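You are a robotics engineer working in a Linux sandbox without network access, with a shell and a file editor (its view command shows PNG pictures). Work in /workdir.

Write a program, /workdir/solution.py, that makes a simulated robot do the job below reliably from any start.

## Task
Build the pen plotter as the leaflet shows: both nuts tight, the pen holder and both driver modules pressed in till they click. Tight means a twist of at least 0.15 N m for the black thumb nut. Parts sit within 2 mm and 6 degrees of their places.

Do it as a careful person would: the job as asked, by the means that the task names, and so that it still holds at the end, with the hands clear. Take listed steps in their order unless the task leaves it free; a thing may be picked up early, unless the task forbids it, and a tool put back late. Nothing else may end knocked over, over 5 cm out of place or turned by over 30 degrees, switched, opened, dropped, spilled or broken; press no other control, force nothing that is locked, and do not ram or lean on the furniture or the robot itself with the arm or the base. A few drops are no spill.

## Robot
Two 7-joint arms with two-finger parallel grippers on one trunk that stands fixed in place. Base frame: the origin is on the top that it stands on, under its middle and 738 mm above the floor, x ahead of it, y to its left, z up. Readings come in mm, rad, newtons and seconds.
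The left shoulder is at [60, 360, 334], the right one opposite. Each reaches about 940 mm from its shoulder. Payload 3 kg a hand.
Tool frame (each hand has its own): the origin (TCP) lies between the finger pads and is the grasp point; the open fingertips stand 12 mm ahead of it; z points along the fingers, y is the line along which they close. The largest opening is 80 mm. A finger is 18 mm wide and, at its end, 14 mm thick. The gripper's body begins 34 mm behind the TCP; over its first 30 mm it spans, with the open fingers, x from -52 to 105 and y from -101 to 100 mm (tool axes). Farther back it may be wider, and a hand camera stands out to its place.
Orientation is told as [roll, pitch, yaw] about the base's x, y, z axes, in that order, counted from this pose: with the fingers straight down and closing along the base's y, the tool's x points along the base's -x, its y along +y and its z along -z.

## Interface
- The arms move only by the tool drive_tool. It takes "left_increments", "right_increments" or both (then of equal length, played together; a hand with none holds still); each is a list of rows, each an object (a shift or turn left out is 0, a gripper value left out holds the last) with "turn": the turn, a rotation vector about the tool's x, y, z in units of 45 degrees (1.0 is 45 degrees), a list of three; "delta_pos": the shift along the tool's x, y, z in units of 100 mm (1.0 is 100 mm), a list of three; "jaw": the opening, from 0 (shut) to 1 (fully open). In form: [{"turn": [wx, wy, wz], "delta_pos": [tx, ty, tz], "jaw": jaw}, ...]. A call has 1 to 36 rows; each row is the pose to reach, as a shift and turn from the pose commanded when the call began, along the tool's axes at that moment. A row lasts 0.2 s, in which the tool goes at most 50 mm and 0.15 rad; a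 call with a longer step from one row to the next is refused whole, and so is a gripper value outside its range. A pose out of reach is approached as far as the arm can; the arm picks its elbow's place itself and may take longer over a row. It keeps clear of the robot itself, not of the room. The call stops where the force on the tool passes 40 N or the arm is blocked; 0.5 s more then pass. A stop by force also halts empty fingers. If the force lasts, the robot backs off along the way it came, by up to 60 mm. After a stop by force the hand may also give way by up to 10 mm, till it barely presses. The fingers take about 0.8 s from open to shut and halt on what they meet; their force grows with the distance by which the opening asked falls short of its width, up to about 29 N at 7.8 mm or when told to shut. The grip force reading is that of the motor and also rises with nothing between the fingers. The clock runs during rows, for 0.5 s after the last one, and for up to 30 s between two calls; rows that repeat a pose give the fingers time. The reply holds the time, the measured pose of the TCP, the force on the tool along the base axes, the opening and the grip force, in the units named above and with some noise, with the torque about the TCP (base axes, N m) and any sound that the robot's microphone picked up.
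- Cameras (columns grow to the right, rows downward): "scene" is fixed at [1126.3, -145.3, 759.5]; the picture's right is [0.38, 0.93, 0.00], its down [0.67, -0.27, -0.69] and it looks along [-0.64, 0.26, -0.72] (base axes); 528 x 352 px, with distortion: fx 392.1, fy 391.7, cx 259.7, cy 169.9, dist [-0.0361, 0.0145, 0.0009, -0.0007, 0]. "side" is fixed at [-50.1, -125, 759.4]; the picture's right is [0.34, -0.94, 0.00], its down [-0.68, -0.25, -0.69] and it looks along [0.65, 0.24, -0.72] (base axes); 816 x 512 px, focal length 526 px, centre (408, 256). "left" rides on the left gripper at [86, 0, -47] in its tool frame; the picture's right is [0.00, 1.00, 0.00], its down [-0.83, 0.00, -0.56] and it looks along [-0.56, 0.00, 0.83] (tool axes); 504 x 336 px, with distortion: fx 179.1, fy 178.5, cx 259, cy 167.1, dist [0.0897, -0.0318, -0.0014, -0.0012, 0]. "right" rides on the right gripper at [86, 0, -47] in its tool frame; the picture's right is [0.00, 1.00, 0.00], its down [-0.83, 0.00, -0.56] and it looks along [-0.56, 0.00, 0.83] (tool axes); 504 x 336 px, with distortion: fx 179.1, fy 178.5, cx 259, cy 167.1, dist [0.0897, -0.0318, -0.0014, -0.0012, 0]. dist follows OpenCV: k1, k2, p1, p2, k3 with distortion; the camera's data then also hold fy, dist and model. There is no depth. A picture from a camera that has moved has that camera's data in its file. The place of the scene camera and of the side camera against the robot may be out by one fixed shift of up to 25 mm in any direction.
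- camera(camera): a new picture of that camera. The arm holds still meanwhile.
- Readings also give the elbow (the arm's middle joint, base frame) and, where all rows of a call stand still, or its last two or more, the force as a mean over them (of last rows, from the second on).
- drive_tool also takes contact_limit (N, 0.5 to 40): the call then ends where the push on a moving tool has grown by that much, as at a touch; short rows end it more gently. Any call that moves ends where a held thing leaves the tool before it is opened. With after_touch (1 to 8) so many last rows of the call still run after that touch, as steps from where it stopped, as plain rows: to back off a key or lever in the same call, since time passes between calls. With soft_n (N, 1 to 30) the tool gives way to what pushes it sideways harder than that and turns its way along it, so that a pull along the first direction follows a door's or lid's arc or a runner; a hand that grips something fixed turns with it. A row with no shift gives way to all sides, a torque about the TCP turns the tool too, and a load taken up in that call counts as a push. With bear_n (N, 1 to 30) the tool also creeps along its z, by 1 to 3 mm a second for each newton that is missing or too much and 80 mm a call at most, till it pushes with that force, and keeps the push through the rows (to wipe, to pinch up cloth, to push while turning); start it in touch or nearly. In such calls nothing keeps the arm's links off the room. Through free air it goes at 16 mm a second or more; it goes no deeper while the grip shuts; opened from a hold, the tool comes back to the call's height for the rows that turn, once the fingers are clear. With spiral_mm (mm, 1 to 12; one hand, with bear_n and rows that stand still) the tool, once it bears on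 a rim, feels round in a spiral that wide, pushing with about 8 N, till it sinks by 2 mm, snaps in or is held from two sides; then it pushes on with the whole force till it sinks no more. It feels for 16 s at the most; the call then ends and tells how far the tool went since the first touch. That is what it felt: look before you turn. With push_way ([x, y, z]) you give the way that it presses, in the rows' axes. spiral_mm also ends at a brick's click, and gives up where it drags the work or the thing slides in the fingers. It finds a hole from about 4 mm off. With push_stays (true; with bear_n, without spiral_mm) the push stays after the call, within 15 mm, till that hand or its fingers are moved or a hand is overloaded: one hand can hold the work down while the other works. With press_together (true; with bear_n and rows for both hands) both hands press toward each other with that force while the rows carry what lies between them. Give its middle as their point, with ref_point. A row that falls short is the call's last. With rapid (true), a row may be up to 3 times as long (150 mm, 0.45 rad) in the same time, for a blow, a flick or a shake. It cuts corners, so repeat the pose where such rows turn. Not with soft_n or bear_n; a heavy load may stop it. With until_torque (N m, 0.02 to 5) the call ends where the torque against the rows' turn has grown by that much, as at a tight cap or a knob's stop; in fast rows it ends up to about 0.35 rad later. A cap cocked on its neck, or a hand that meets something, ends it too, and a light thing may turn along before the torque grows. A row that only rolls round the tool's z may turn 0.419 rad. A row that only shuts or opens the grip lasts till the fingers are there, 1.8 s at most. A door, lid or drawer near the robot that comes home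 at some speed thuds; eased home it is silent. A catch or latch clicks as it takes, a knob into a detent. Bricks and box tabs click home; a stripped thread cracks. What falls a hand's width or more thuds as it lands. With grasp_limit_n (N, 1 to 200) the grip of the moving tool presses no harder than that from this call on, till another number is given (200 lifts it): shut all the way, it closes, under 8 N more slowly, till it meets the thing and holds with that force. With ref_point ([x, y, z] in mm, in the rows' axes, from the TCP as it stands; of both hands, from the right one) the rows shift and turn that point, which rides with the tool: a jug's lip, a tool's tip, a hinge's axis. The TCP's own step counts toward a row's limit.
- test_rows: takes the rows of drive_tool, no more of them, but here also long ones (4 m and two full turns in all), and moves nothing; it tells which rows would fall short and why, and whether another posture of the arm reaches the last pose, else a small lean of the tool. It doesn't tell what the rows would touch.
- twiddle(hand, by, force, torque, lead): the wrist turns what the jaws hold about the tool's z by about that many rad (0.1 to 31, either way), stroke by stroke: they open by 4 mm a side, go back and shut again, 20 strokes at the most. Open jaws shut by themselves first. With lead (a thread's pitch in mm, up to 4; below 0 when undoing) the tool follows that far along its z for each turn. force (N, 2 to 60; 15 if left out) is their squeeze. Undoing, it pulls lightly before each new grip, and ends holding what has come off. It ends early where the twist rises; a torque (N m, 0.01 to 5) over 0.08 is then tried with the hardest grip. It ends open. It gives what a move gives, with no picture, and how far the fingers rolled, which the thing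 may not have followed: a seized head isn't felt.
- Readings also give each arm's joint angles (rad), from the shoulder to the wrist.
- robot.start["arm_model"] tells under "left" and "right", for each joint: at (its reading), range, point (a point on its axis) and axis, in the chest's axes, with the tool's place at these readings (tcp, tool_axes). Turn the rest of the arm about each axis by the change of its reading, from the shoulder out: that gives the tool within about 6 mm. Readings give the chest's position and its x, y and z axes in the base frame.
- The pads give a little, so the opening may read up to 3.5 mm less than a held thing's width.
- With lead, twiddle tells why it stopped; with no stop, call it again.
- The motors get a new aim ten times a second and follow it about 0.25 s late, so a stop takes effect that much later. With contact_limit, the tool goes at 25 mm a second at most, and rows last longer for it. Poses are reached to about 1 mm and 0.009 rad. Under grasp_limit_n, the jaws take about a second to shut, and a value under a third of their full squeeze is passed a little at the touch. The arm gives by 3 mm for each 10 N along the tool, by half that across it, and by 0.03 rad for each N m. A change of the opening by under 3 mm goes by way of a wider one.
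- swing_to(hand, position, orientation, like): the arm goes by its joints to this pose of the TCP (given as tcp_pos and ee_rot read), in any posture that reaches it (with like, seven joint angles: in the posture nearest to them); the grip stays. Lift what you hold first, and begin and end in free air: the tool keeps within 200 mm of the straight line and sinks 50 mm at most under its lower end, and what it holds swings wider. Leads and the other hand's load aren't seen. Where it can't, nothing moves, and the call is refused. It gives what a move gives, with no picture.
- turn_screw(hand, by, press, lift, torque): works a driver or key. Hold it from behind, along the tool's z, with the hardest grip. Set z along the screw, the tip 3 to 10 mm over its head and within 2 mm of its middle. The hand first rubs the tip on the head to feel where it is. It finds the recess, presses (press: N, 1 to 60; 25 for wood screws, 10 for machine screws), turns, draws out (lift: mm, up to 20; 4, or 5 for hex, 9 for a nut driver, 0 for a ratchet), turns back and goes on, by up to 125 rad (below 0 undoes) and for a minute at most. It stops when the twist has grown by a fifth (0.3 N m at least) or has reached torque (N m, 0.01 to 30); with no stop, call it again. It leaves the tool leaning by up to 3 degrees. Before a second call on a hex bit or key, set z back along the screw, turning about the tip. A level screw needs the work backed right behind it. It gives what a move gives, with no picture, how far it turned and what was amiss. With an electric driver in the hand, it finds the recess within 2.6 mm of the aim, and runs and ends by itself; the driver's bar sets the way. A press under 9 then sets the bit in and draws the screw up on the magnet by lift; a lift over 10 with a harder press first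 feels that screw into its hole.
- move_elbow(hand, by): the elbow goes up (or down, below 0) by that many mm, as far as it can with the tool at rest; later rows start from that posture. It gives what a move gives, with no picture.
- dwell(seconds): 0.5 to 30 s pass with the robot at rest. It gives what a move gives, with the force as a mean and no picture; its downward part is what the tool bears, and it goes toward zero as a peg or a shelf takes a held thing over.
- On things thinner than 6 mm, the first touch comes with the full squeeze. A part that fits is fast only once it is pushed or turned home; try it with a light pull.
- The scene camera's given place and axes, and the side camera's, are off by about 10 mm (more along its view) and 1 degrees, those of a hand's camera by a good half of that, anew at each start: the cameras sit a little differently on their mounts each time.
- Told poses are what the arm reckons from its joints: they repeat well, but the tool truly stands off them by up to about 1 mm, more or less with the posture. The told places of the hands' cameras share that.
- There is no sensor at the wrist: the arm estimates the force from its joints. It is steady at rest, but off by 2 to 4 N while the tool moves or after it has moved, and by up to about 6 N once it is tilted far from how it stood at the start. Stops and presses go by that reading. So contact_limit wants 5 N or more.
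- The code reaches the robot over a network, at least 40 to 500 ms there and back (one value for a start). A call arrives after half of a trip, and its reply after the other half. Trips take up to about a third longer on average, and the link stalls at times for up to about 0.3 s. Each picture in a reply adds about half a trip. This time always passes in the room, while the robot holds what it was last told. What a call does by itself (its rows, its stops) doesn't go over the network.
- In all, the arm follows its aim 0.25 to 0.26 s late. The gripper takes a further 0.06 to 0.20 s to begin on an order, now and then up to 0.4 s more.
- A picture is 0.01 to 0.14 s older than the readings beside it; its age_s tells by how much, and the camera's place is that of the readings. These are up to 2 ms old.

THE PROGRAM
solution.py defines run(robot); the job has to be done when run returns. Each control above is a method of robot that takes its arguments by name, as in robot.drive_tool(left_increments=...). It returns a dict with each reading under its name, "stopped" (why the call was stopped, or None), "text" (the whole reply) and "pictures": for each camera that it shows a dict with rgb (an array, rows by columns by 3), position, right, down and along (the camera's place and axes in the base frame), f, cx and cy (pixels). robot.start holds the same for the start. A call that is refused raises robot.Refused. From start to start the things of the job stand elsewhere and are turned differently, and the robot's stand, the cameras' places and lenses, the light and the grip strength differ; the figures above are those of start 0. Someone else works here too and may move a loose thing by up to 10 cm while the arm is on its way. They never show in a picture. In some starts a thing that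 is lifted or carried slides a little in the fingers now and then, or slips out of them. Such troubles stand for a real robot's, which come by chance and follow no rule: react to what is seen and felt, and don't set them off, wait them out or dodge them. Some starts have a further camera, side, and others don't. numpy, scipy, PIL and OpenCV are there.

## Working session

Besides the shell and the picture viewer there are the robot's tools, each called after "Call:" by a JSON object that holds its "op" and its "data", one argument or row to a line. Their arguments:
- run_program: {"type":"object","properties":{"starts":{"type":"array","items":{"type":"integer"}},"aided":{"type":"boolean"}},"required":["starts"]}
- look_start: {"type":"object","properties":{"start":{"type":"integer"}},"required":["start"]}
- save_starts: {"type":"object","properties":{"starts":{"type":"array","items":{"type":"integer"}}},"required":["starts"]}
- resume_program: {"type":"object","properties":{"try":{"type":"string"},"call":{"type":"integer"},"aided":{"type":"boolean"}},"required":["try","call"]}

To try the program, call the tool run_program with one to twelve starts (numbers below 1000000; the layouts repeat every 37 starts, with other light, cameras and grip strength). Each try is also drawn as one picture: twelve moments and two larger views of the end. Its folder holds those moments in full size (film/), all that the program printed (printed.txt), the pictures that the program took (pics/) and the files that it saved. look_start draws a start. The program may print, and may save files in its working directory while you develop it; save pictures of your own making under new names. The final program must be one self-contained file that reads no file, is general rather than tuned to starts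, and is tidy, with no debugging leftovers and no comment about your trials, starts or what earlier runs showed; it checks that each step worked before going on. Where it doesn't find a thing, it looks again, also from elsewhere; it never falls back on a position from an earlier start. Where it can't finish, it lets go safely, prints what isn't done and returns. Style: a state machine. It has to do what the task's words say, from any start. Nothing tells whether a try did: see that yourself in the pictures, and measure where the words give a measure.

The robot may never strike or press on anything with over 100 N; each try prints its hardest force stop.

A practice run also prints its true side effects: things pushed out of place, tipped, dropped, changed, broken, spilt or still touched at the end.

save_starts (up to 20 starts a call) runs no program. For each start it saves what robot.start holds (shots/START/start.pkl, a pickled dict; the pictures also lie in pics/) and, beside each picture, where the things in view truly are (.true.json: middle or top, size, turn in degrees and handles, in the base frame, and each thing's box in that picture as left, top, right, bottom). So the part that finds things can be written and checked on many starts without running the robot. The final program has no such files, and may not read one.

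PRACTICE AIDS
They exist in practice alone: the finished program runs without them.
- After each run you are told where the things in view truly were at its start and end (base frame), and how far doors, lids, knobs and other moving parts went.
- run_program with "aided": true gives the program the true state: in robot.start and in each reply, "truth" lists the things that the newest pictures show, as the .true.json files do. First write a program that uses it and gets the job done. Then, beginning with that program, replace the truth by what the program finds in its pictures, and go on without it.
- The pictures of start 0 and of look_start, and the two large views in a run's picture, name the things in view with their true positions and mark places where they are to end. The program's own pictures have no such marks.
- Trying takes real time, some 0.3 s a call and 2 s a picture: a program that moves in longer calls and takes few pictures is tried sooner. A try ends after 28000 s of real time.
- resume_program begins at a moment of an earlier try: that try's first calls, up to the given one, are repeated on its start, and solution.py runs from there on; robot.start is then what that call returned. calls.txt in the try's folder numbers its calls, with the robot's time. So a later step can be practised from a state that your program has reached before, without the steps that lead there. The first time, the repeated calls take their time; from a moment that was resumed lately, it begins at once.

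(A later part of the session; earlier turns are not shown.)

```bash
cd /workdir; cat src/k_job.py
```

```text
# ----------------------------------------------------------------------------
# The job, as a state machine: each state is a method that gives the next one
# ----------------------------------------------------------------------------

PARKED = {'left': hand_pose(560, 360, 450), 'right': hand_pose(450, -480, 330)}
SURVEY = [(650, 110, 270, 0, 0), (720, 170, 260, -90, 10), (520, 200, 260, -90, 10), (330, 190, 260, -90, 10),
          (420, 110, 260, -170, 10), (330, 100, 260, -5, 10), (520, 90, 280, 85, 15)]
CALIBRATION = [(380, 0, 240, 0, 10), (480, -40, 240, 90, 15), (560, 20, 220, 170, 10)]
FAR, NEAR = 220, 85
LOW_FLOOR, HIGH_FLOOR = 40, 115
SEATED = 2.0
NUT_TRAVEL = 6.3
MOST_TRIES, MOST_SEARCHES, MOST_TROUBLES = 24, 3, 80


def around(point, reach):
    return point[0] - reach, point[0] + reach, point[1] - reach, point[1] + reach


class Job:
    def __init__(self, robot):
        self.robot = robot
        self.left, self.right = Arm(robot, 'left'), Arm(robot, 'right')
        self.left.neighbour = self.right.skeleton(PARKED['right'])
        self.right.neighbour = self.left.skeleton(PARKED['left'])
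        self.bench = Bench(robot)
        self.arm = self.left
        self.due = self.plan = self.origin = self.hold = self.hold_seen = None
        self.tries, self.setbacks = Counter(), []
        self.troubles = self.fumbles = 0
        self.inspected = self.ending = False
        self.state = self.survey

    def run(self):
        while self.state and self.troubles < MOST_TROUBLES:
            log('==', self.state.__name__, self.plan and self.plan.step.name)
            checkpoint(self, self.state)
            try:
                self.state = self.state()
            except (Trouble, self.robot.Refused) as trouble:
                print(f'{self.state.__name__}: {trouble}')
                log('TROUBLE', trouble)
                self.troubles += 1
                self.state = self.recover
        undone = [step.name for step in STEPS if not self.bench.mounted(step.name)]
        print(f'not done: {", ".join(undone)}' if undone else 'the plotter is built')

    # Moving and looking

    def travel(self, goal, floor, step=40, opening=None):
        arm = self.arm
        arm.lift_elbow()
        load = apply(self.hold, arm.load.kind.cloud) if arm.load else None
        poses = arm.lines([arm.aim] + way(arm, goal, self.bench.cloud(arm.load), floor, load), step)
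        poses = thinned(poses, step)
        while poses:
            count = arm.steady(poses)
            arm.move(*poses[:count], step=step + 5, opening=opening)
            poses = poses[count:]
            if poses:
                arm.lift_elbow()
        log('  elbow %.0f' % arm.elbow_side(arm.kinematics(arm.joints)[1])[0], arm.joints)

    def use(self, arm):
        """Parks the other arm, and measures this one's camera if that is yet to be done."""
        if arm is not self.arm:
            self.travel(PARKED[self.arm.side], 280)
            self.arm = arm
        if not arm.calibrated:
            views = self.look_from([camera_at(*place) for place in CALIBRATION], 170)
            quality = self.bench.adjust(views, self.bench.known(), (12, 9, 7, 5, 3, 2, 1.5), 0.3, arm.mount)
            log('calibrated', quality, to_twist(arm.mount.T))
            if quality < SURE:
                raise Trouble(f'the {arm.side} camera does not show what was expected')
            arm.calibrated = True

    def look_from(self, tools, floor=HIGH_FLOOR):
        views = []
        for tool in tools:
            self.travel(tool, floor, opening=FULL_OPEN)
            views.append(self.bench.view(self.arm))
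        return views

    def look_round(self, point, distance):
        """Views of a point from several sides; none if neither hand gets there."""
        for arm in (self.left, self.right):
            if len(lookouts(arm, self.bench, point, distance)) > 1:
                self.use(arm)
                return self.look_from(lookouts(arm, self.bench, point, distance))
        return []

    def look_over(self):
        return self.look_from([camera_at(*place) for place in SURVEY], 170)

    # Finding

    def survey(self):
        left, self.bench = self.left, Bench(self.robot)
        self.right.move(PARKED['right'], step=45)
        left.move(raised(left.aim, 380 - left.aim[2, 3]), hand_pose(600, 150, 380), step=45)
        quality = self.bench.take_stock(self.look_over(), left)
        log('stock', quality, to_twist(left.mount.T), [t.kind.name for t in self.bench.things if t.lost])
        if quality < SURE:
            raise Trouble('the pictures of the bench do not agree')
        left.calibrated = True
        return self.choose

    def wanted(self):
        """The lost thing to search for next: each one once, and again those that the work can't do without."""
        lost = [thing for thing in self.bench.things if thing.lost]
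        needed = [BASE] + [self.due.kind] if self.due else [BASE]
        for thing in self.bench.known(*self.bench.plotter()[1:]):
            needed = [kind for kind in needed if kind is not thing.kind]
        lost = [thing for thing in lost if thing.searches < (MOST_SEARCHES if thing.kind in needed else 1)]
        return min(lost, key=lambda thing: (thing.searches, thing.kind is not BASE), default=None)

    def search(self):
        """Looks for a lost thing round the place where it was, and then all over the bench."""
        thing = self.wanted()
        thing.searches += 1
        ruled_out = []
        if thing.T is not None:
            place = np.r_[thing.middle[:2], 20]
            self.spot(thing, self.look_round(place, FAR + 30 * (thing.searches - 1)), around(place, 200), ruled_out)
        if thing.lost:
            self.use(self.left)
            self.spot(thing, self.look_over(), BENCH, ruled_out)
        thing.upset = True
        return self.choose

    def spot(self, thing, views, area, ruled_out):
        """Finds a thing in views from afar; one that may lie any way up is then looked at from near by."""
        bench = self.bench
        if not views:
            return
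        if thing is bench.base and len(bench.plotter()) > 1:
            return bench.find_plotter(views, area)
        bench.notice(views, [other for other in bench.known(*bench.plotter()) if other.kind is not LEAFLET])
        bench.find(views, [other for other in bench.things if other.lost and not (other.upset and other.kind.pinches)
                           and (other is not bench.base or len(bench.plotter()) == 1)], area)
        was = thing.T
        for _ in range(2 if thing.lost and thing.kind.pinches else 0):
            thing.T, _ = bench.hunt(views, thing, area, ruled_out)
            ruled_out.append(thing.middle)
            try:
                self.examine(thing)
            finally:
                thing.T = was if thing.lost else thing.T
            if not thing.lost:
                return

    def examine(self, part):
        """Looks from near by at the place where a lost part seems to lie, and takes it as found if it does."""
        bench, views = self.bench, self.look_round(part.middle, NEAR)
        if not views:
            return
        if norm(part.middle - bench.base.middle) < 200:
            bench.measure_plotter(views)
        T, quality = bench.hunt(views, part, around(part.middle, 30 + part.kind.size / 3), guesses=[part.T])
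        log('  hunted', part.kind.name, '%.2f' % quality, apply(T, part.kind.middle), 'lean %.0f yaw %.0f' % (lean_of(T), yaw_of(T)))
        keep_picture(views[-1], [s for s in bench.sights(views[-1:], part, [T]) if not s.match(1.5)])
        if quality > SURE:
            bench.put(part, T)

    # Planning

    def choose(self):
        bench, self.plan, self.origin = self.bench, None, None
        self.due = step = next((step for step in STEPS if not bench.mounted(step.name)), None)
        if self.ending:
            return self.finish
        if self.wanted():
            return self.search
        if step is None:
            return self.finish if self.inspected else self.inspect
        self.tries[step.name] += 1
        if bench.base.lost or self.tries[step.name] > MOST_TRIES:
            return self.give_up
        for part in bench.known(*bench.plotter()):
            if part.kind is step.kind and bench.is_seated(step, part.T) and (part.fastened or not step.fastening):
                part.step = step
                return self.choose
        self.plan = plan = next_move(bench, self.left, self.right, step, self.setbacks)
        if plan is None and self.setbacks:
            self.setbacks = []
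            return self.choose
        if plan is None:
            return self.give_up
        log('plan %.0f' % plan.cost, plan.arm.side, plan.part.kind.name, plan.step.name, 'w %.0f' % plan.grip.width, plan.grip.tool[:3, 3], 'turns %.0f %.0f' % (plan.source_turn, plan.target_turn), 'from', attitude(self.grasp_pose()), 'to', attitude(bench.seat(plan.step) @ pose(yaw=plan.target_turn) @ plan.grip.tool), 'lean %.0f -> %.0f' % (lean_of(plan.part.T), lean_of(bench.seat(plan.step))))
        return self.approach

    # Picking up

    def grasp_pose(self):
        return self.plan.part.T @ pose(yaw=self.plan.source_turn) @ self.plan.grip.tool

    def approach(self):
        """Comes down toward the part, and measures it again from two heights."""
        self.use(self.plan.arm)
        arm, bench, part, grip = self.arm, self.bench, self.plan.part, self.plan.grip
        tool = self.grasp_pose()
        away = grip.away(tool)
        self.travel(shifted(tool, away * np.clip(124 - tool[2, 3], 50, HOVER)), HIGH_FLOOR, 35, FULL_OPEN)
        points = apply(part.T, part.kind.cloud) - tool[:3, 3]
        close = 22 + max(5, (points @ away)[norm(np.cross(points, away), axis=1) < 65].max())
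        roomy = hand_clearance(shifted(tool, away * close), hand_shape(FULL_OPEN), bench.cloud(part)) > 8
        if not roomy:
            arm.set_opening(grip.opening)
        for opening in (FULL_OPEN if roomy else grip.opening, grip.opening):
            bench.check(bench.view(arm), part)
            if part.lost or self.wanted():
                return self.choose
            arm.move(shifted(self.grasp_pose(), away * close), step=20, opening=opening)
        return self.drag if self.plan.step.name == 'drag' else self.grasp

    def drag(self):
        """Bears lightly on a part that the fingers can't get round, and draws it toward a place where they can."""
        arm, plan, start = self.arm, self.plan, self.grasp_pose()
        self.origin = plan.part.T
        self.setbacks.append(plan)
        if not arm.feel(raised(start, 4), 4) and arm.feel(raised(start, -8), 1.5):
            pressed = raised(arm.tool, -2)
            slide = (plan.step.seat - plan.part.T)[:3, 3]
            arm.drive([pressed] + arm.line(pressed, shifted(pressed, slide), 4), contact_limit=15)
            arm.move(raised(arm.tool, 4))
        self.bench.lose(plan.part, self.origin, plan.step.seat)
        plan.part.T = plan.step.seat
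        return self.back_off

    def grasp(self):
        arm, bench, plan = self.arm, self.bench, self.plan
        part, goal = plan.part, self.grasp_pose()
        self.origin, self.hold = part.T, None
        if arm.feel(goal, 4) and apart(arm.tool, goal)[0] > 2:
            raise Trouble('the fingers met something on their way')
        arm.set_opening(0)
        if not -4 < arm.gap - plan.grip.width < 2.5:
            raise Trouble(f'the fingers closed to {arm.gap:.0f} mm')
        centred = shifted(goal, goal[:3, 1] * ((arm.tool - goal)[:3, 3] @ goal[:3, 1]))
        self.hold = inv(arm.tool) @ centred @ inv(plan.grip.tool)
        arm.load, arm.load_gap, part.fastened, self.fumbles = part, arm.gap, False, 0
        view = bench.view(arm)
        seen = Unknown(np.eye(4), spread((1.5, 0.5, 2), (0.5, 4, 1)))
        sights = bench.sights([view], part, view.hand + [seen, self.hold])
        fit(sights, [seen])
        log('  gripped %.2f' % agreement(sights), to_twist(seen.T) * [1, 1, 1, 57, 57, 57])
        keep_picture(view, sights)
        self.hold_seen = seen.T @ self.hold
        if plan.step.parent and bench.has_entered(plan.step, part.T):
            turns = part.kind.turns(bench.seat(plan.step))
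            plan.target_turn = min(turns, key=lambda turn: apart(self.seated_tool(turn), arm.tool)[1])
            return self.insert
        return self.lift

    def lift(self):
        """Frees the part, straight up unless something overhangs it."""
        arm, part = self.arm, self.plan.part
        points = apply(arm.tool, np.vstack([hand_shape(arm.gap).cloud(8), apply(self.hold, part.kind.cloud)]))
        overhung = not self.plan.grip.plumb and Relief(self.bench.cloud(part), 0).rise(points) > 30
        way_out = -arm.tool[:3, 2] * 70 if overhung else Z * (8 + RACK_DEPTH.get(part.kind, 4))
        if arm.feel(shifted(arm.aim, way_out), 5, 15):
            arm.load = self.hold = None
            raise Trouble(f'the {part.kind.name} does not come free')
        return self.carry

    # Putting in place

    def seated_tool(self, turn=None):
        turn = self.plan.target_turn if turn is None else turn
        return self.bench.seat(self.plan.step) @ pose(yaw=turn) @ inv(self.hold)

    def height_left(self):
        return (self.arm.tool @ self.hold)[2, 3] - self.bench.seat(self.plan.step)[2, 3]

    def carry(self):
        floor = HIGH_FLOOR if self.bench.base.lost else LOW_FLOOR
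        self.travel(raised(self.seated_tool(), self.plan.step.stroke + MARGIN), floor, 25)
        return self.align

    def follow_slide(self, view):
        """Fits the held part to a view; what has changed since it was gripped is a slide in the fingers."""
        down = unit(-self.arm.tool[2, :3] * (1, 0, 1))
        F, fits = frame(np.c_[np.cross(Y, down), Y, down], 8 * Z), []
        for depth in (0, 3, 6, 9):
            slide = Unknown(pose(z=depth), spread((0.3 if self.plan.grip.plumb else 2, 0.2, 2), (0.3, 3, 0.3)))
            sights = self.bench.sights([view], self.plan.part, view.hand + [F, slide, inv(F) @ self.hold_seen])
            fits.append((fit(sights, [slide], (4, 2.5, 1.5)) - 0.005 * depth, slide.T))
        quality, slide = max(fits, key=lambda f: f[0])
        if apart(slide, np.eye(4))[1] < max(1.5, np.degrees(2.2 / self.plan.part.kind.size)):
            slide = pose(*slide[:3, 3])
        distance, angle = apart(slide, np.eye(4))
        log('  load', np.array([f[0] for f in fits]), to_twist(slide) * [1, 1, 1, 57, 57, 57], 'middle', apply(self.arm.tool @ F @ slide @ inv(F) @ self.hold, self.plan.part.kind.middle))
        if quality > SURE - 0.1 and (distance > 1 or angle > 0):
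            log('  SLID')
            self.hold, self.hold_seen = (F @ slide @ inv(F) @ hold for hold in (self.hold, self.hold_seen))

    def align(self):
        """Measures part and plotter from just above the seat, and brings the part down to its mouth."""
        arm, bench, step = self.arm, self.bench, self.plan.step
        for above in (4, 2) if step.parent else (4,):
            view = bench.view(arm)
            self.follow_slide(view)
            view.blockers.append((step.kind.shape, view.hand + [self.hold_seen]))
            if step.parent and bench.measure_plotter([view]) < SURE:
                bench.lose(bench.base)
                return self.set_down
            if step.fastening == 'screw' and lean_of(self.hold @ DOWN) > 3:
                return self.set_down
            arm.feel(raised(self.seated_tool(), step.stroke + above), 4, 8)
        return self.insert

    def insert(self):
        arm, step = self.arm, self.plan.step
        arm.heard, rim = '', step.stroke - 2.5
        arm.feel(raised(self.seated_tool(), max(-3, min(step.stroke - 9, self.height_left() - 3))), 1.2, 8)
        log('  left %.1f' % self.height_left(), (arm.tool - self.seated_tool())[:2, 3])
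        if not step.parent:
            return self.release
        if self.height_left() > rim:
            arm.push(10, 1.5)
            log('  pushed %.1f' % self.height_left(), (arm.tool - self.seated_tool())[:2, 3])
        if self.height_left() > rim and step.fastening != 'screw':
            arm.push(10, 1, spiral_mm=3)
            log('  spiral %.1f' % self.height_left(), (arm.tool - self.seated_tool())[:2, 3])
        if step.fastening:
            return self.click if step.fastening == 'click' else self.screw
        for _ in range(3):
            if self.height_left() > SEATED:
                arm.feel(raised(arm.tool, -self.height_left() - 4), 3, 10)
                log('  on %.1f' % self.height_left(), (arm.tool - self.seated_tool())[:2, 3])
            if self.height_left() > SEATED:
                arm.push(10, 1.5)
        if self.height_left() > SEATED:
            raise Trouble(f'the {step.name} does not go in')
        return self.release

    def click(self):
        arm = self.arm
        arm.push(25, 2)
        log('  clicked %.1f' % self.height_left(), arm.heard)
        if 'snap' not in arm.heard:
            arm.push(30, 2)
        if 'snap' not in arm.heard and self.height_left() > 1:
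            raise Trouble(f'the {self.plan.step.name} does not click in')
        self.plan.part.fastened = True
        return self.release

    def screw(self):
        """Runs the nut down two turns at a time, and in between sets the hand back on the stud's axis."""
        arm, bench, part, step = self.arm, self.bench, self.plan.part, self.plan.step
        arm.load, self.hold = None, inv(self.plan.grip.tool)
        for _ in range(8):
            stop = arm.read(self.robot.twiddle(hand=arm.side, by=13, lead=1.0, torque=0.25))['stopped'] or ''
            view, part.T = bench.view(arm), raised(bench.seat(step), NUT_TRAVEL / 2)
            bench.measure_plotter([view])
            quality, shown, part.T = bench.try_at([view], part, raised(bench.seat(step), 3), (6, 4, 2, 1.5), 0.5, 0, 4)
            log('  twiddle %.1f' % self.height_left(), (arm.tool - self.seated_tool())[:2, 3], '%.2f %.2f' % (quality, shown), np.array(bench.off_seat(step, part.T)))
            if quality < GONE and shown > 0.3:
                raise Trouble(f'the {step.name} is not on its stud')
            if 'torque asked' in stop or 'too hard' in stop:
                part.fastened = True
                return self.release
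            arm.move(hand_pose(*raised(self.seated_tool(), NUT_TRAVEL)[:3, 3], heading_of(arm.aim)), step=5)
        raise Trouble(f'the {step.name} does not get tight')

    def withdraw(self):
        """Opens the fingers and backs away."""
        arm, grip = self.arm, self.plan.grip
        arm.load = None
        arm.set_opening(max(arm.gap, grip.opening))
        arm.move(shifted(arm.aim, grip.away(arm.aim) * (30 if grip.plumb else 70)), step=10)

    def release(self):
        bench, part, step = self.bench, self.plan.part, self.plan.step
        as_planned = step.name != 'landing' and abs(self.height_left()) < 4
        part.T = bench.seat(step) if step.parent or as_planned else self.arm.tool @ self.hold
        if step.parent:
            part.step, self.inspected = step, False
        elif not as_planned:
            bench.lose(part, part.kind.toppled(bench.seat(step)))
            self.setbacks.append(self.plan)
        self.withdraw()
        if step.parent:
            view = bench.view(self.arm)
            bench.measure_plotter([view])
            bench.confirm([view], part)
        return self.choose

    # Recovering

    def recover(self):
        """After a trouble: tries again with what the hand holds, or else frees the hand and plans anew."""
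        arm, plan = self.arm, self.plan
        self.tries[self.due.name if self.due else 'look'] += 1
        self.ending |= self.tries['look'] > MOST_TRIES
        if not self.left.calibrated:
            return self.survey if self.tries['look'] < MOST_SEARCHES else None
        if arm.holds():
            self.fumbles += 1
            return (self.carry, self.set_down, self.set_down, self.let_go)[min(self.fumbles, 4) - 1]
        if plan and not arm.load:
            self.setbacks.append(plan)
        if plan and self.origin is not None and not plan.part.step:
            seats = [raised(self.bench.seat(plan.step), height) for height in (0, 4)] if plan.step.parent else []
            self.bench.lose(plan.part, self.origin, *seats)
            if arm.load:
                plan.part.T = shifted(arm.tool @ self.hold, -Z * (arm.tool @ self.hold)[2, 3])
        return self.back_off

    def back_off(self):
        try:
            if self.plan and self.origin is not None:
                self.withdraw()
        finally:
            self.arm.load = self.plan = self.origin = None
        return self.choose

    def set_down(self):
        """Takes the held part to the mat, to begin with it afresh."""
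        arm, plan = self.arm, self.plan
        if plan.step.parent:
            self.setbacks.append(plan)
        grip = Grip(inv(self.hold), plan.grip.width)
        self.plan = Mover(self.bench, plan.part, []).landing(arm, grip, arm.aim) or plan
        return self.let_go if self.plan is plan else self.carry

    def let_go(self):
        """Lowers the held part onto whatever is under it, and leaves it there."""
        arm, part = self.arm, self.plan.part
        if self.fumbles < 5:
            arm.feel(raised(arm.aim, -apply(arm.aim @ self.hold, part.kind.corners)[:, 2].min()), 5, 8)
        part.T = arm.tool @ self.hold
        self.bench.lose(part, part.T)
        return self.back_off

    # Ending

    def inspect(self):
        """Looks at the whole plotter once more; what is amiss is then searched for and done again."""
        bench = self.bench
        views = self.look_round(apply(bench.base.T, 50 * Z), 150)
        if views and bench.measure_plotter(views) < SURE:
            bench.lose(bench.base)
        else:
            for part in bench.plotter()[1:]:
                if part.step and not part.fastened:
                    bench.confirm(views, part)
        self.inspected = True
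        return self.choose

    def give_up(self):
        print(f'cannot get on with the {self.due.name}')
        self.ending = True
        return self.finish

    def finish(self):
        self.ending = True
        self.use(self.left)
        self.travel(hand_pose(*HUB, 300), 200)
        return None


def run(robot):
    Job(robot).run()
```

```bash
cd /workdir; cat src/j_plan.py; cat dev/hooks.py
```

```text
# ----------------------------------------------------------------------------
# Planning: which part is moved next, where to, and by which grip
# ----------------------------------------------------------------------------

AWKWARD = 35
DRAG_PITCHES = (0, 20, -20, 40, -40)


@dataclass
class Plan:
    """A move of a part. At both ends a symmetric part counts as turned about its own axis."""
    part: Thing
    step: Step
    arm: Arm
    grip: Grip
    cost: float
    source_turn: float = 0
    target_turn: float = 0


class Mover:
    """Plans the moves of one part, as if the `absent` things weren't there. Grips that failed before cost more."""

    def __init__(self, bench, part, setbacks, *absent, cramped=False):
        self.bench, self.part, self.kind, self.cramped = bench, part, part.kind, cramped
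        self.setbacks = [plan for plan in setbacks if plan.part is part]
        self.cloud = bench.cloud(part, *absent)
        self.pickups = {}

    @cached_property
    def free_grips(self):
        return free_grips(self.kind, self.part.T, self.cramped)

    @cached_property
    def room(self):
        relief = Relief(self.cloud, 0)
        return relief, relief.room(0), relief.room(40)

    def handicap(self, arm, grip):
        earlier = [apart(plan.grip.tool, grip.tool) for plan in self.setbacks
                   if plan.arm is arm and plan.grip.plumb == grip.plumb]
        return grip.cost + 25 * (arm.side == 'right') + sum(5 + 20 * (mm < 4 and angle < 5) for mm, angle in earlier)

    def stance(self, arm, T, grip, turns):
        """The least cost of holding the part in the pose T by a grip, and the turn that gives it."""
        return min((stance_cost(arm, T @ pose(yaw=turn) @ grip.tool, grip, self.cloud), turn) for turn in turns)

    def pickup(self, arm, grip):
        key = arm.side, id(grip)
        if key not in self.pickups:
            self.pickups[key] = self.stance(arm, self.part.T, grip, self.kind.turns(self.part.T) if grip.plumb else [0])
        return self.pickups[key]

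    def direct(self, step, arms, source=None):
        """The best plan straight to a step's seat from where the part lies, or from `source`; None if there is none."""
        seat, best = self.bench.seat(step), None
        if source is not None or self.kind.stands(self.part.T):
            grips = plumb_grips(self.kind)
        else:
            grips = [grip for grip in self.free_grips if lean_of(grip.tool @ DOWN) < 75] if self.kind is PEN else []
        for arm, grip in itertools.product(arms, grips):
            lean = lean_of(grip.tool @ DOWN)
            cost, bound = self.handicap(arm, grip) + 0.2 * max(0, lean - 45), best.cost if best else np.inf
            if cost >= bound or step.fastening == 'screw' and lean > 1:
                continue
            pickup = (self.pickup(arm, grip) if source is None
                      else self.stance(arm, source, grip, self.kind.turns(source)))
            if cost + pickup[0] < bound:
                delivery = self.stance(arm, seat, grip, self.kind.turns(seat))
                if cost + pickup[0] + delivery[0] < bound:
                    best = Plan(self.part, step, arm, grip, cost + pickup[0] + delivery[0], pickup[1], delivery[1])
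        return best

    def spots(self, T, count):
        """Costs and poses for the part on bare mat, as shifts of T, those with most room to topple in first."""
        relief, from_any, from_tall = self.room
        outline = np.vstack([apply(N, self.kind.cloud) for N in (T, self.kind.toppled(T))])[:, :2]
        centre = apply(T, self.kind.middle)[:2]
        places = grid_of((280, 760, -120, 330), 0, 20).reshape(-1, 3)[:, :2]
        room = from_any[relief.cells(places[:, None] + np.unique(np.round((outline - centre) / 8), axis=0) * 8)].min(1)
        from_tall = from_tall[relief.cells(places)]
        on_mat = -outside(self.bench.mat, places[:, None] + farthest_apart(outline, 8) - centre).max(1)
        costs = (0.25 * (130 - from_tall).clip(0) + 0.5 * (45 - room).clip(0) + 0.2 * (50 - on_mat).clip(0) +
                 0.02 * norm(places - self.part.middle[:2], axis=1) + 0.2 * (norm(places - HUB, axis=1) - 200).clip(0))
        chosen = []
        for k in np.argsort(costs):
            if len(chosen) < count and min(room[k] - 6, on_mat[k]) > 12:
                chosen += [k] * all(norm(places[k] - places[j]) > 50 for j in chosen)
        return [(costs[k], shifted(T, (*(places[k] - centre), 0))) for k in chosen]

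    def stopover(self, arms, yaw, suits):
        """A plan that takes a standing part to a spot on the mat that `suits`, or None."""
        for _, spot in self.spots(pose(z=MAT_TOP, yaw=yaw), 8):
            plan = self.direct(Step('stopover', self.kind, None, spot, 0), arms)
            if plan and suits(spot):
                return plan
        return None

    def landing(self, arm, grip, start, bound=np.inf):
        """The best plan, of a cost under `bound`, to lay the part on the mat from a grip at the tool pose `start`."""
        options = []
        for cost, T in itertools.islice(landings(self.kind, grip), 0, 6, 5):
            for heading in range(0, 360, 30) if cost < bound else ():
                options += [(cost + 0.4 * more, spot) for more, spot in self.spots(pose(yaw=heading) @ T, 3)]
        best = None
        for cost, spot in sorted(options, key=lambda option: option[0]):
            tool = spot @ grip.tool
            cost += 0.02 * abs(arm.heading(tool) - arm.heading(start))
            cost += stance_cost(arm, tool, grip, self.cloud) if cost < bound else 0
            if cost < bound and reachable(arm, arm.line(raised(start, 100), raised(tool, 100), 30), self.cloud):
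                best, bound = Plan(self.part, Step('landing', self.kind, None, spot, 0), arm, grip, cost), cost
        return best

    def righting(self, arms):
        """The best plan to take the part as it lies to the mat, as nearly upright as one move can; or None."""
        options = [(self.handicap(arm, grip), next(landings(self.kind, grip), [np.inf])[0], arm, grip)
                   for grip in self.free_grips for arm in arms]
        best, bound, tried = None, np.inf, 0
        for cost, least, arm, grip in sorted(options, key=lambda option: option[0] + option[1]):
            if cost + least + 10 >= bound or tried == (5 if best else 15):
                break
            cost += self.pickup(arm, grip)[0]
            if cost + least + 10 < bound:
                tried += 1
                plan = self.landing(arm, grip, self.part.T @ grip.tool, bound - cost)
                if plan:
                    best, bound = plan, cost + plan.cost
        return best

    def slides(self):
        """The longest level shift that nothing bars the part from, in each direction; those to most room first."""
        part, relief = self.part, self.room[0]
        points, centre = apply(part.T, self.kind.shape.probes), apply(part.T, self.kind.balance)
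        foot = points[:, 2].min()
        room = relief.room(foot + 4).clip(0, 45) + 0.5 * relief.room(foot + 40).clip(0, 110)
        near = [thing for thing in self.bench.known(part)
                if norm(thing.middle - centre) < 80 + thing.kind.size / 2 + self.kind.size]
        options = []
        for way in (pose(yaw=angle + yaw_of(self.bench.base.T))[:3, 0] for angle in np.arange(0, 360, 22.5)):
            rolls_off = self.kind.symmetry == ROUND and outside(self.bench.mat, (centre + 250 * way)[:2]) > 0
            gains = []
            for slide in np.outer(range(5, 71, 5), way):
                if outside(self.bench.mat, (centre + slide)[:2]) > -20 or any(
                        thing.kind.room.distances(apply(inv(thing.T), points + slide + Z)).min() < -1 for thing in near):
                    break
                gains.append((room[relief.cells(centre + slide)] - 0.1 * norm(slide) - 15 * rolls_off, slide))
            options += sorted(gains[1:], key=lambda gain: gain[0])[-1:]
        return [slide for _, slide in sorted(options, key=lambda option: -option[0])]

    def presses(self):
        """Poses of the shut hand that set its fingertips on the part, the most upright first."""
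        points, centre = apply(self.part.T, self.kind.cloud), apply(self.part.T, self.kind.balance)
        ends = farthest_apart(points * (1, 1, 0), 2) - centre
        spots = centre + np.vstack([0 * Z, 0.4 * ends, 0.7 * ends][:3 if self.kind.size > 40 else 1])
        for pitch, spot, heading in itertools.product(DRAG_PITCHES, spots, range(0, 360, 15)):
            top = points[norm((points - spot)[:, :2], axis=1) < 10, 2].max(initial=0)
            tool = hand_pose(*spot[:2], top, heading + yaw_of(self.bench.base.T), pitch)
            yield tool @ pose(x=9.5 * np.sign(pitch), z=-12)

    def drag(self, arms):
        """A plan to drag the part under the fingertips toward more room, or None."""
        earlier = [plan.step.seat for plan in self.setbacks if plan.step.name == 'drag']
        slides = [slide for slide in self.slides()
                  if all(apart(T, shifted(self.part.T, slide))[0] > 15 for T in earlier)]
        starts = []
        for tool, arm in itertools.product(self.presses(), arms):
            grip = Grip(inv(self.part.T) @ tool, 0, play=0)
            if stance_cost(arm, tool, grip, self.cloud) < np.inf:
                starts.append((arm, tool, grip))
        for share, slide, (arm, tool, grip) in itertools.product((1, 0.5), slides, starts):
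            stroke = [shifted(tool, share * slide * k / 5) for k in range(5, 0, -1)]
            if all(hand_clearance(T, hand_shape(0), self.cloud) > 2 for T in stroke):
                if stance_cost(arm, stroke[0], grip, self.cloud) < np.inf:
                    return Plan(self.part, Step('drag', self.kind, None, shifted(self.part.T, share * slide), 0), arm, grip, 0)
        return None


def next_move(bench, left, right, step, setbacks):
    """The plan for a step's part: to its seat if that is handy, else to the mat, else a neighbour's out of the way."""
    arms, pen = [left, right], bench.of_kind(PEN)[0]
    loose = [thing for thing in bench.known(*bench.plotter()) if thing.kind.pinches]
    strays = [thing for thing in loose if BASE.shape.distances(
        apply(inv(bench.base.T), apply(thing.T, thing.kind.cloud)) * (1, 1, 0)).min() < 3]
    parts = [thing for thing in loose if thing.kind is step.kind]
    if step.kind is MODULE and pen.T is not None:
        parts.sort(key=lambda part: norm(part.middle - pen.middle))
    parts = ([part for part in parts if bench.has_entered(step, part.T)] or
             [part for part in parts if part in strays or not part.kind.stands(part.T)] or parts)
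    for stray in strays:
        plan = None if stray in parts else retrieval(bench, stray, arms, setbacks)
        if plan:
            return plan
    movers = [Mover(bench, part, setbacks) for part in parts]
    direct = [plan for plan in (mover.direct(step, [left]) for mover in movers) if plan]
    if step.kind is not MODULE:
        direct.sort(key=lambda plan: plan.cost)
    if direct and (direct[0].cost < AWKWARD or bench.has_entered(step, direct[0].part.T)):
        return direct[0]
    for mover in movers:
        plan = detour(mover, step, arms)
        if plan:
            return plan
    for part in parts:
        plan = clearing(bench, part, loose, step, arms, setbacks)
        if plan:
            return plan
    return direct[0] if direct else next(filter(None, (retrieval(bench, p, arms, setbacks) for p in parts)), None)


def retrieval(bench, part, arms, setbacks):
    """A plan that gets a part out of a bad place: by a firm grip, by any grip at all, or by dragging."""
    mover = Mover(bench, part, setbacks)
    return mover.righting(arms) or Mover(bench, part, setbacks, cramped=True).righting(arms) or mover.drag(arms)


def detour(mover, step, arms):
    """A plan that brings a part to a place on the mat from which it can go to its seat."""
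    part, later = mover.part, Mover(mover.bench, mover.part, [])
    if not part.kind.stands(part.T):
        return mover.righting(arms)
    if part.kind.rest is not ON_MAT:
        return None
    return mover.stopover(arms, yaw_of(mover.bench.seat(step)),
                          lambda spot: norm((spot - part.T)[:3, 3]) > 15 and later.direct(step, arms[:1], spot))


def clearing(bench, part, loose, step, arms, setbacks):
    """A plan that takes a loose neighbour out of the way of the fingers."""
    near = [thing for thing in loose if thing is not part and thing.kind.rest is ON_MAT
            and norm(thing.middle - part.middle) < 120 + thing.kind.size / 2]
    near.sort(key=lambda thing: norm(thing.middle - part.middle))
    for absent in [[thing] for thing in near] + list(itertools.combinations(near, 2)):
        mover = Mover(bench, part, setbacks, *absent)
        if part.kind.stands(part.T):
            plan = mover.direct(step, arms[:1])
            helps = plan and plan.cost < AWKWARD
        else:
            helps = any(mover.pickup(arms[0], grip)[0] < np.inf for grip in mover.free_grips)
        for thing in absent if helps else ():
            mover = Mover(bench, thing, setbacks)
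            plan = (mover.stopover(arms, yaw_of(thing.T), lambda spot: norm(spot[:3, 3] - part.middle) > 130)
                    if thing.kind.stands(thing.T) else mover.righting(arms))
            if plan:
                return plan
    return None




import os as _os, time as _time, pickle as _pickle, traceback as _tb, types as _types, sys as _sys
np.set_printoptions(precision=2, suppress=True, linewidth=200)
_LOG = open('log.txt', 'w')
_SPY = []
LIMIT = 2600
DROPS = {}
SEED = 0
_JOB = []
_DONE = set()
SEARCHES = 14
UNTIL = None
_COUNT = Counter()
def log(*a):
    print(*a, file=_LOG, flush=True)
def attitude(T):
    return '%s h%.0f p%.0f r%.0f' % (T[:3, 3].round(), heading_of(T), np.degrees(np.arctan2(T[2, 0], -T[2, 2])), np.degrees(np.arcsin(T[2, 1])))
def keep_picture(view, sights):
    if not hasattr(view, 'drawn'):
        view.drawn = cv2.resize((255 * (view.rgb / 255) ** 0.7).astype(np.uint8)[:, :, ::-1], None, fx=3, fy=3, interpolation=cv2.INTER_CUBIC)
        view.number = _SPY[0].n
    for s in sights:
        if s.view is view and len(s.points):
            for (x, y), m, st in zip(view.pixels(apply(s.to_camera(), s.points))[0], s.misfit(), s.strength):
                cv2.circle(view.drawn, (int(((x + .5) * 3 - .5) * 16), int(((y + .5) * 3 - .5) * 16)), 13, (0, 255, 0) if abs(m) < 0.8 and st > LEAST_EDGE else (0, 0, 255), -1, cv2.LINE_AA, 4)
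    cv2.imwrite('fit%03d.jpg' % view.number, view.drawn[::-1, ::-1], [cv2.IMWRITE_JPEG_QUALITY, 90])
def keep_tried(*a): pass
def _pack(o, job, seen):
    if isinstance(o, Kind): return ('K', o.name)
    if isinstance(o, Step) and o.parent: return ('S', o.name)
    if isinstance(o, ConvexHull): return ('H', o.points[o.vertices])
    if isinstance(o, Spy): return ('R',)
    if isinstance(o, Shape) or isinstance(o, View): return ('V', None)
    if isinstance(o, _types.MethodType): return ('M', o.__name__)
    if isinstance(o, (list, tuple, set)): return ('L', type(o).__name__, [_pack(x, job, seen) for x in o])
    if isinstance(o, dict): return ('D', type(o).__name__, [(_pack(k, job, seen), _pack(v, job, seen)) for k, v in o.items()])
    if type(o).__name__ in globals() and hasattr(o, '__dict__') and isinstance(globals()[type(o).__name__], type):
        if id(o) in seen: return ('I', id(o))
        seen.add(id(o)); return ('O', id(o), type(o).__name__, {k: _pack(v, job, seen) for k, v in o.__dict__.items()})
    return ('V', o)
def _unpack(p, job, made):
    t = p[0]
    if t == 'K': return next(k for k in SUPPLY if k.name == p[1])
    if t == 'S': return next(k for k in STEPS if k.name == p[1])
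    if t == 'H': return ConvexHull(p[1])
    if t == 'R': return job.robot
    if t == 'M': return getattr(job, p[1])
    if t == 'L': return {'list': list, 'tuple': tuple, 'set': set}[p[1]](_unpack(x, job, made) for x in p[2])
    if t == 'D':
        import collections
        return {'dict': dict, 'Counter': collections.Counter}[p[1]]({_unpack(k, job, made): _unpack(v, job, made) for k, v in p[2]})
    if t == 'I': return made[p[1]]
    if t == 'O':
        o = made[p[1]] = job if p[2] == 'Job' else object.__new__(globals()[p[2]])
        for k, v in p[3].items(): o.__dict__[k] = _unpack(v, job, made)
        if o is job: job.left.neighbour, job.right.neighbour = job.right.skeleton(PARKED['right']), job.left.skeleton(PARKED['left'])
        return o
    return p[1]
def checkpoint(job, state):
    _COUNT[state.__name__] += 1
    _JOB[:] = [job]
    _os.makedirs('ck', exist_ok=True)
    if _time.time() - _SPY[0].t0 > LIMIT: raise RuntimeError('development limit reached')
    _pickle.dump((state.__name__, _pack(job, job, set())), open('ck/%03d_%s.pkl' % (_SPY[0].n, state.__name__), 'wb'))
    if _COUNT['search'] > SEARCHES or job.troubles > SEARCHES or (UNTIL and UNTIL(job, state)): raise RuntimeError('development stop')
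class Spy:
    def __init__(self, robot):
        self.robot, self.start, self.Refused = robot, robot.start, robot.Refused
        self.n, self.t0, self.truth = 0, _time.time(), {}
        self.tape = open('tape.pkl', 'wb')
        self.keep('start', {}, robot.start)
        _SPY[:] = [self]
    def keep(self, name, kw, rep):
        slim = rep
        if isinstance(rep, dict):
            slim = dict(rep)
            slim['pictures'] = {c: {k: v for k, v in p.items() if k != 'rgb'} for c, p in rep.get('pictures', {}).items()}
            for t in rep.get('truth') or []:
                key = (tuple(t['centre']), t.get('yaw'), t.get('tilt'))
                if key not in self.truth.setdefault(t['name'], set()):
                    if self.n: log('     TRUE', t['name'], t['centre'], t.get('yaw'), t.get('tilt'), t.get('foot_top_z'))
                    self.truth[t['name']].add(key)
        _pickle.dump((name, kw, slim), self.tape); self.tape.flush()
    def inject(self, name, kw):
        job = _JOB and _JOB[0]
        if not (name == 'drive_tool' and job and job.state.__name__ == 'carry' and job.arm.load and job.plan.step.parent): return None
        step = job.plan.step
        if step.name in _DONE: return None
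        _DONE.add(step.name)
        rnd = np.random.default_rng([SEED, STEPS.index(step), int(abs(job.bench.base.T[0, 3]) / 5)])
        if rnd.random() > DROPS.get(step.name, DROPS.get(step.kind.name, DROPS.get('any', 0))): return None
        key = job.arm.side + '_increments'
        rows = [dict(r) for r in kw[key]]
        k = int(rnd.integers(1, len(rows)))
        rows = (rows + rows[-1:] * 3)[:k + 3]
        for r in rows[k:]: r['jaw'] = min(1, (job.arm.gap + 12) / 80)
        log('INJECT', step.name, k, len(kw[key]))
        self.robot.drive_tool(**{key: rows}); self.n += 1
        rep = dict(self.robot.drive_tool(**{key: [{'jaw': 0}]}))
        rep['stopped'] = 'the held thing left the tool'
        return rep
    def __getattr__(self, name):
        def call(**kw):
            self.n += 1
            if self.n > 1200 or _time.time() - self.t0 > LIMIT: raise RuntimeError('development limit reached')
            brief = ' '.join('%s=%s' % (k.replace('_increments', ''), len(v) if k.endswith('increments') else np.round(v, 2).tolist() if isinstance(v, (list, float)) else v) for k, v in kw.items())
            try:
                rep = self.inject(name, kw) or getattr(self.robot, name)(**kw)
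            except self.Refused as e:
                log('  #%d %s %s REFUSED %s' % (self.n, name, brief, e)); self.keep(name, kw, str(e)); raise
            side = kw.get('hand') or ('right' if 'right_increments' in kw else 'left')
            extra = [l for l in rep['text'].split('\n') if not l.startswith(('left_', 'right_', 'chest', 'time', 'left joints', 'right joints', 'taken', 'truth'))]
            if name == 'camera':
                log('  #%d camera %s' % (self.n, kw['camera']))
            elif side + '_tcp_pos' in rep:
                log('  #%d t=%.0f %s' % (self.n, rep['time'], brief if name == 'drive_tool' else name + ' ' + brief), np.array(rep[side + '_tcp_pos']), np.degrees(rep[side + '_ee_rot']).round(1), 'F', np.array(rep[side + '_ft_force']), 'gap', rep[side + '_finger_gap'], *extra)
            else:
                log('  #%d %s' % (self.n, name), *extra)
            self.keep(name, kw, rep)
            return rep
        return call
def _no_screw(self):
    self.arm.load, self.plan.part.fastened = None, True
    self.hold = raised(np.eye(4), 0) @ self.hold
    if self.height_left() > 7.5: raise Trouble('nut sits high')
    return self.release
_no_screw.__name__ = 'screw'
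_run = run
def run(robot):
    spy = Spy(robot)
    try:
        import signal
        def late(*a): raise RuntimeError('development alarm')
        signal.signal(signal.SIGALRM, late); signal.alarm(LIMIT + 200)
    except Exception as e:
        log('no alarm', e)
    try:
        if RESUME:
            name, packed = _pickle.load(open(RESUME, 'rb'))
            spy.n = int(_os.path.basename(RESUME)[:3])
            spy.start = _pickle.load(open('/workdir/shots/0/start.pkl', 'rb'))
            job = Job(spy); _unpack(packed, job, {})
            job.state = getattr(job, name)
            job.run()
        else:
            _run(spy)
    except Exception:
        log(_tb.format_exc()); print(_tb.format_exc()[-400:] if 'development' not in _tb.format_exc()[-60:] else 'dev stop')
    log('real time %.0f cpu %.0f' % (_time.time() - spy.t0, _time.process_time()))
```

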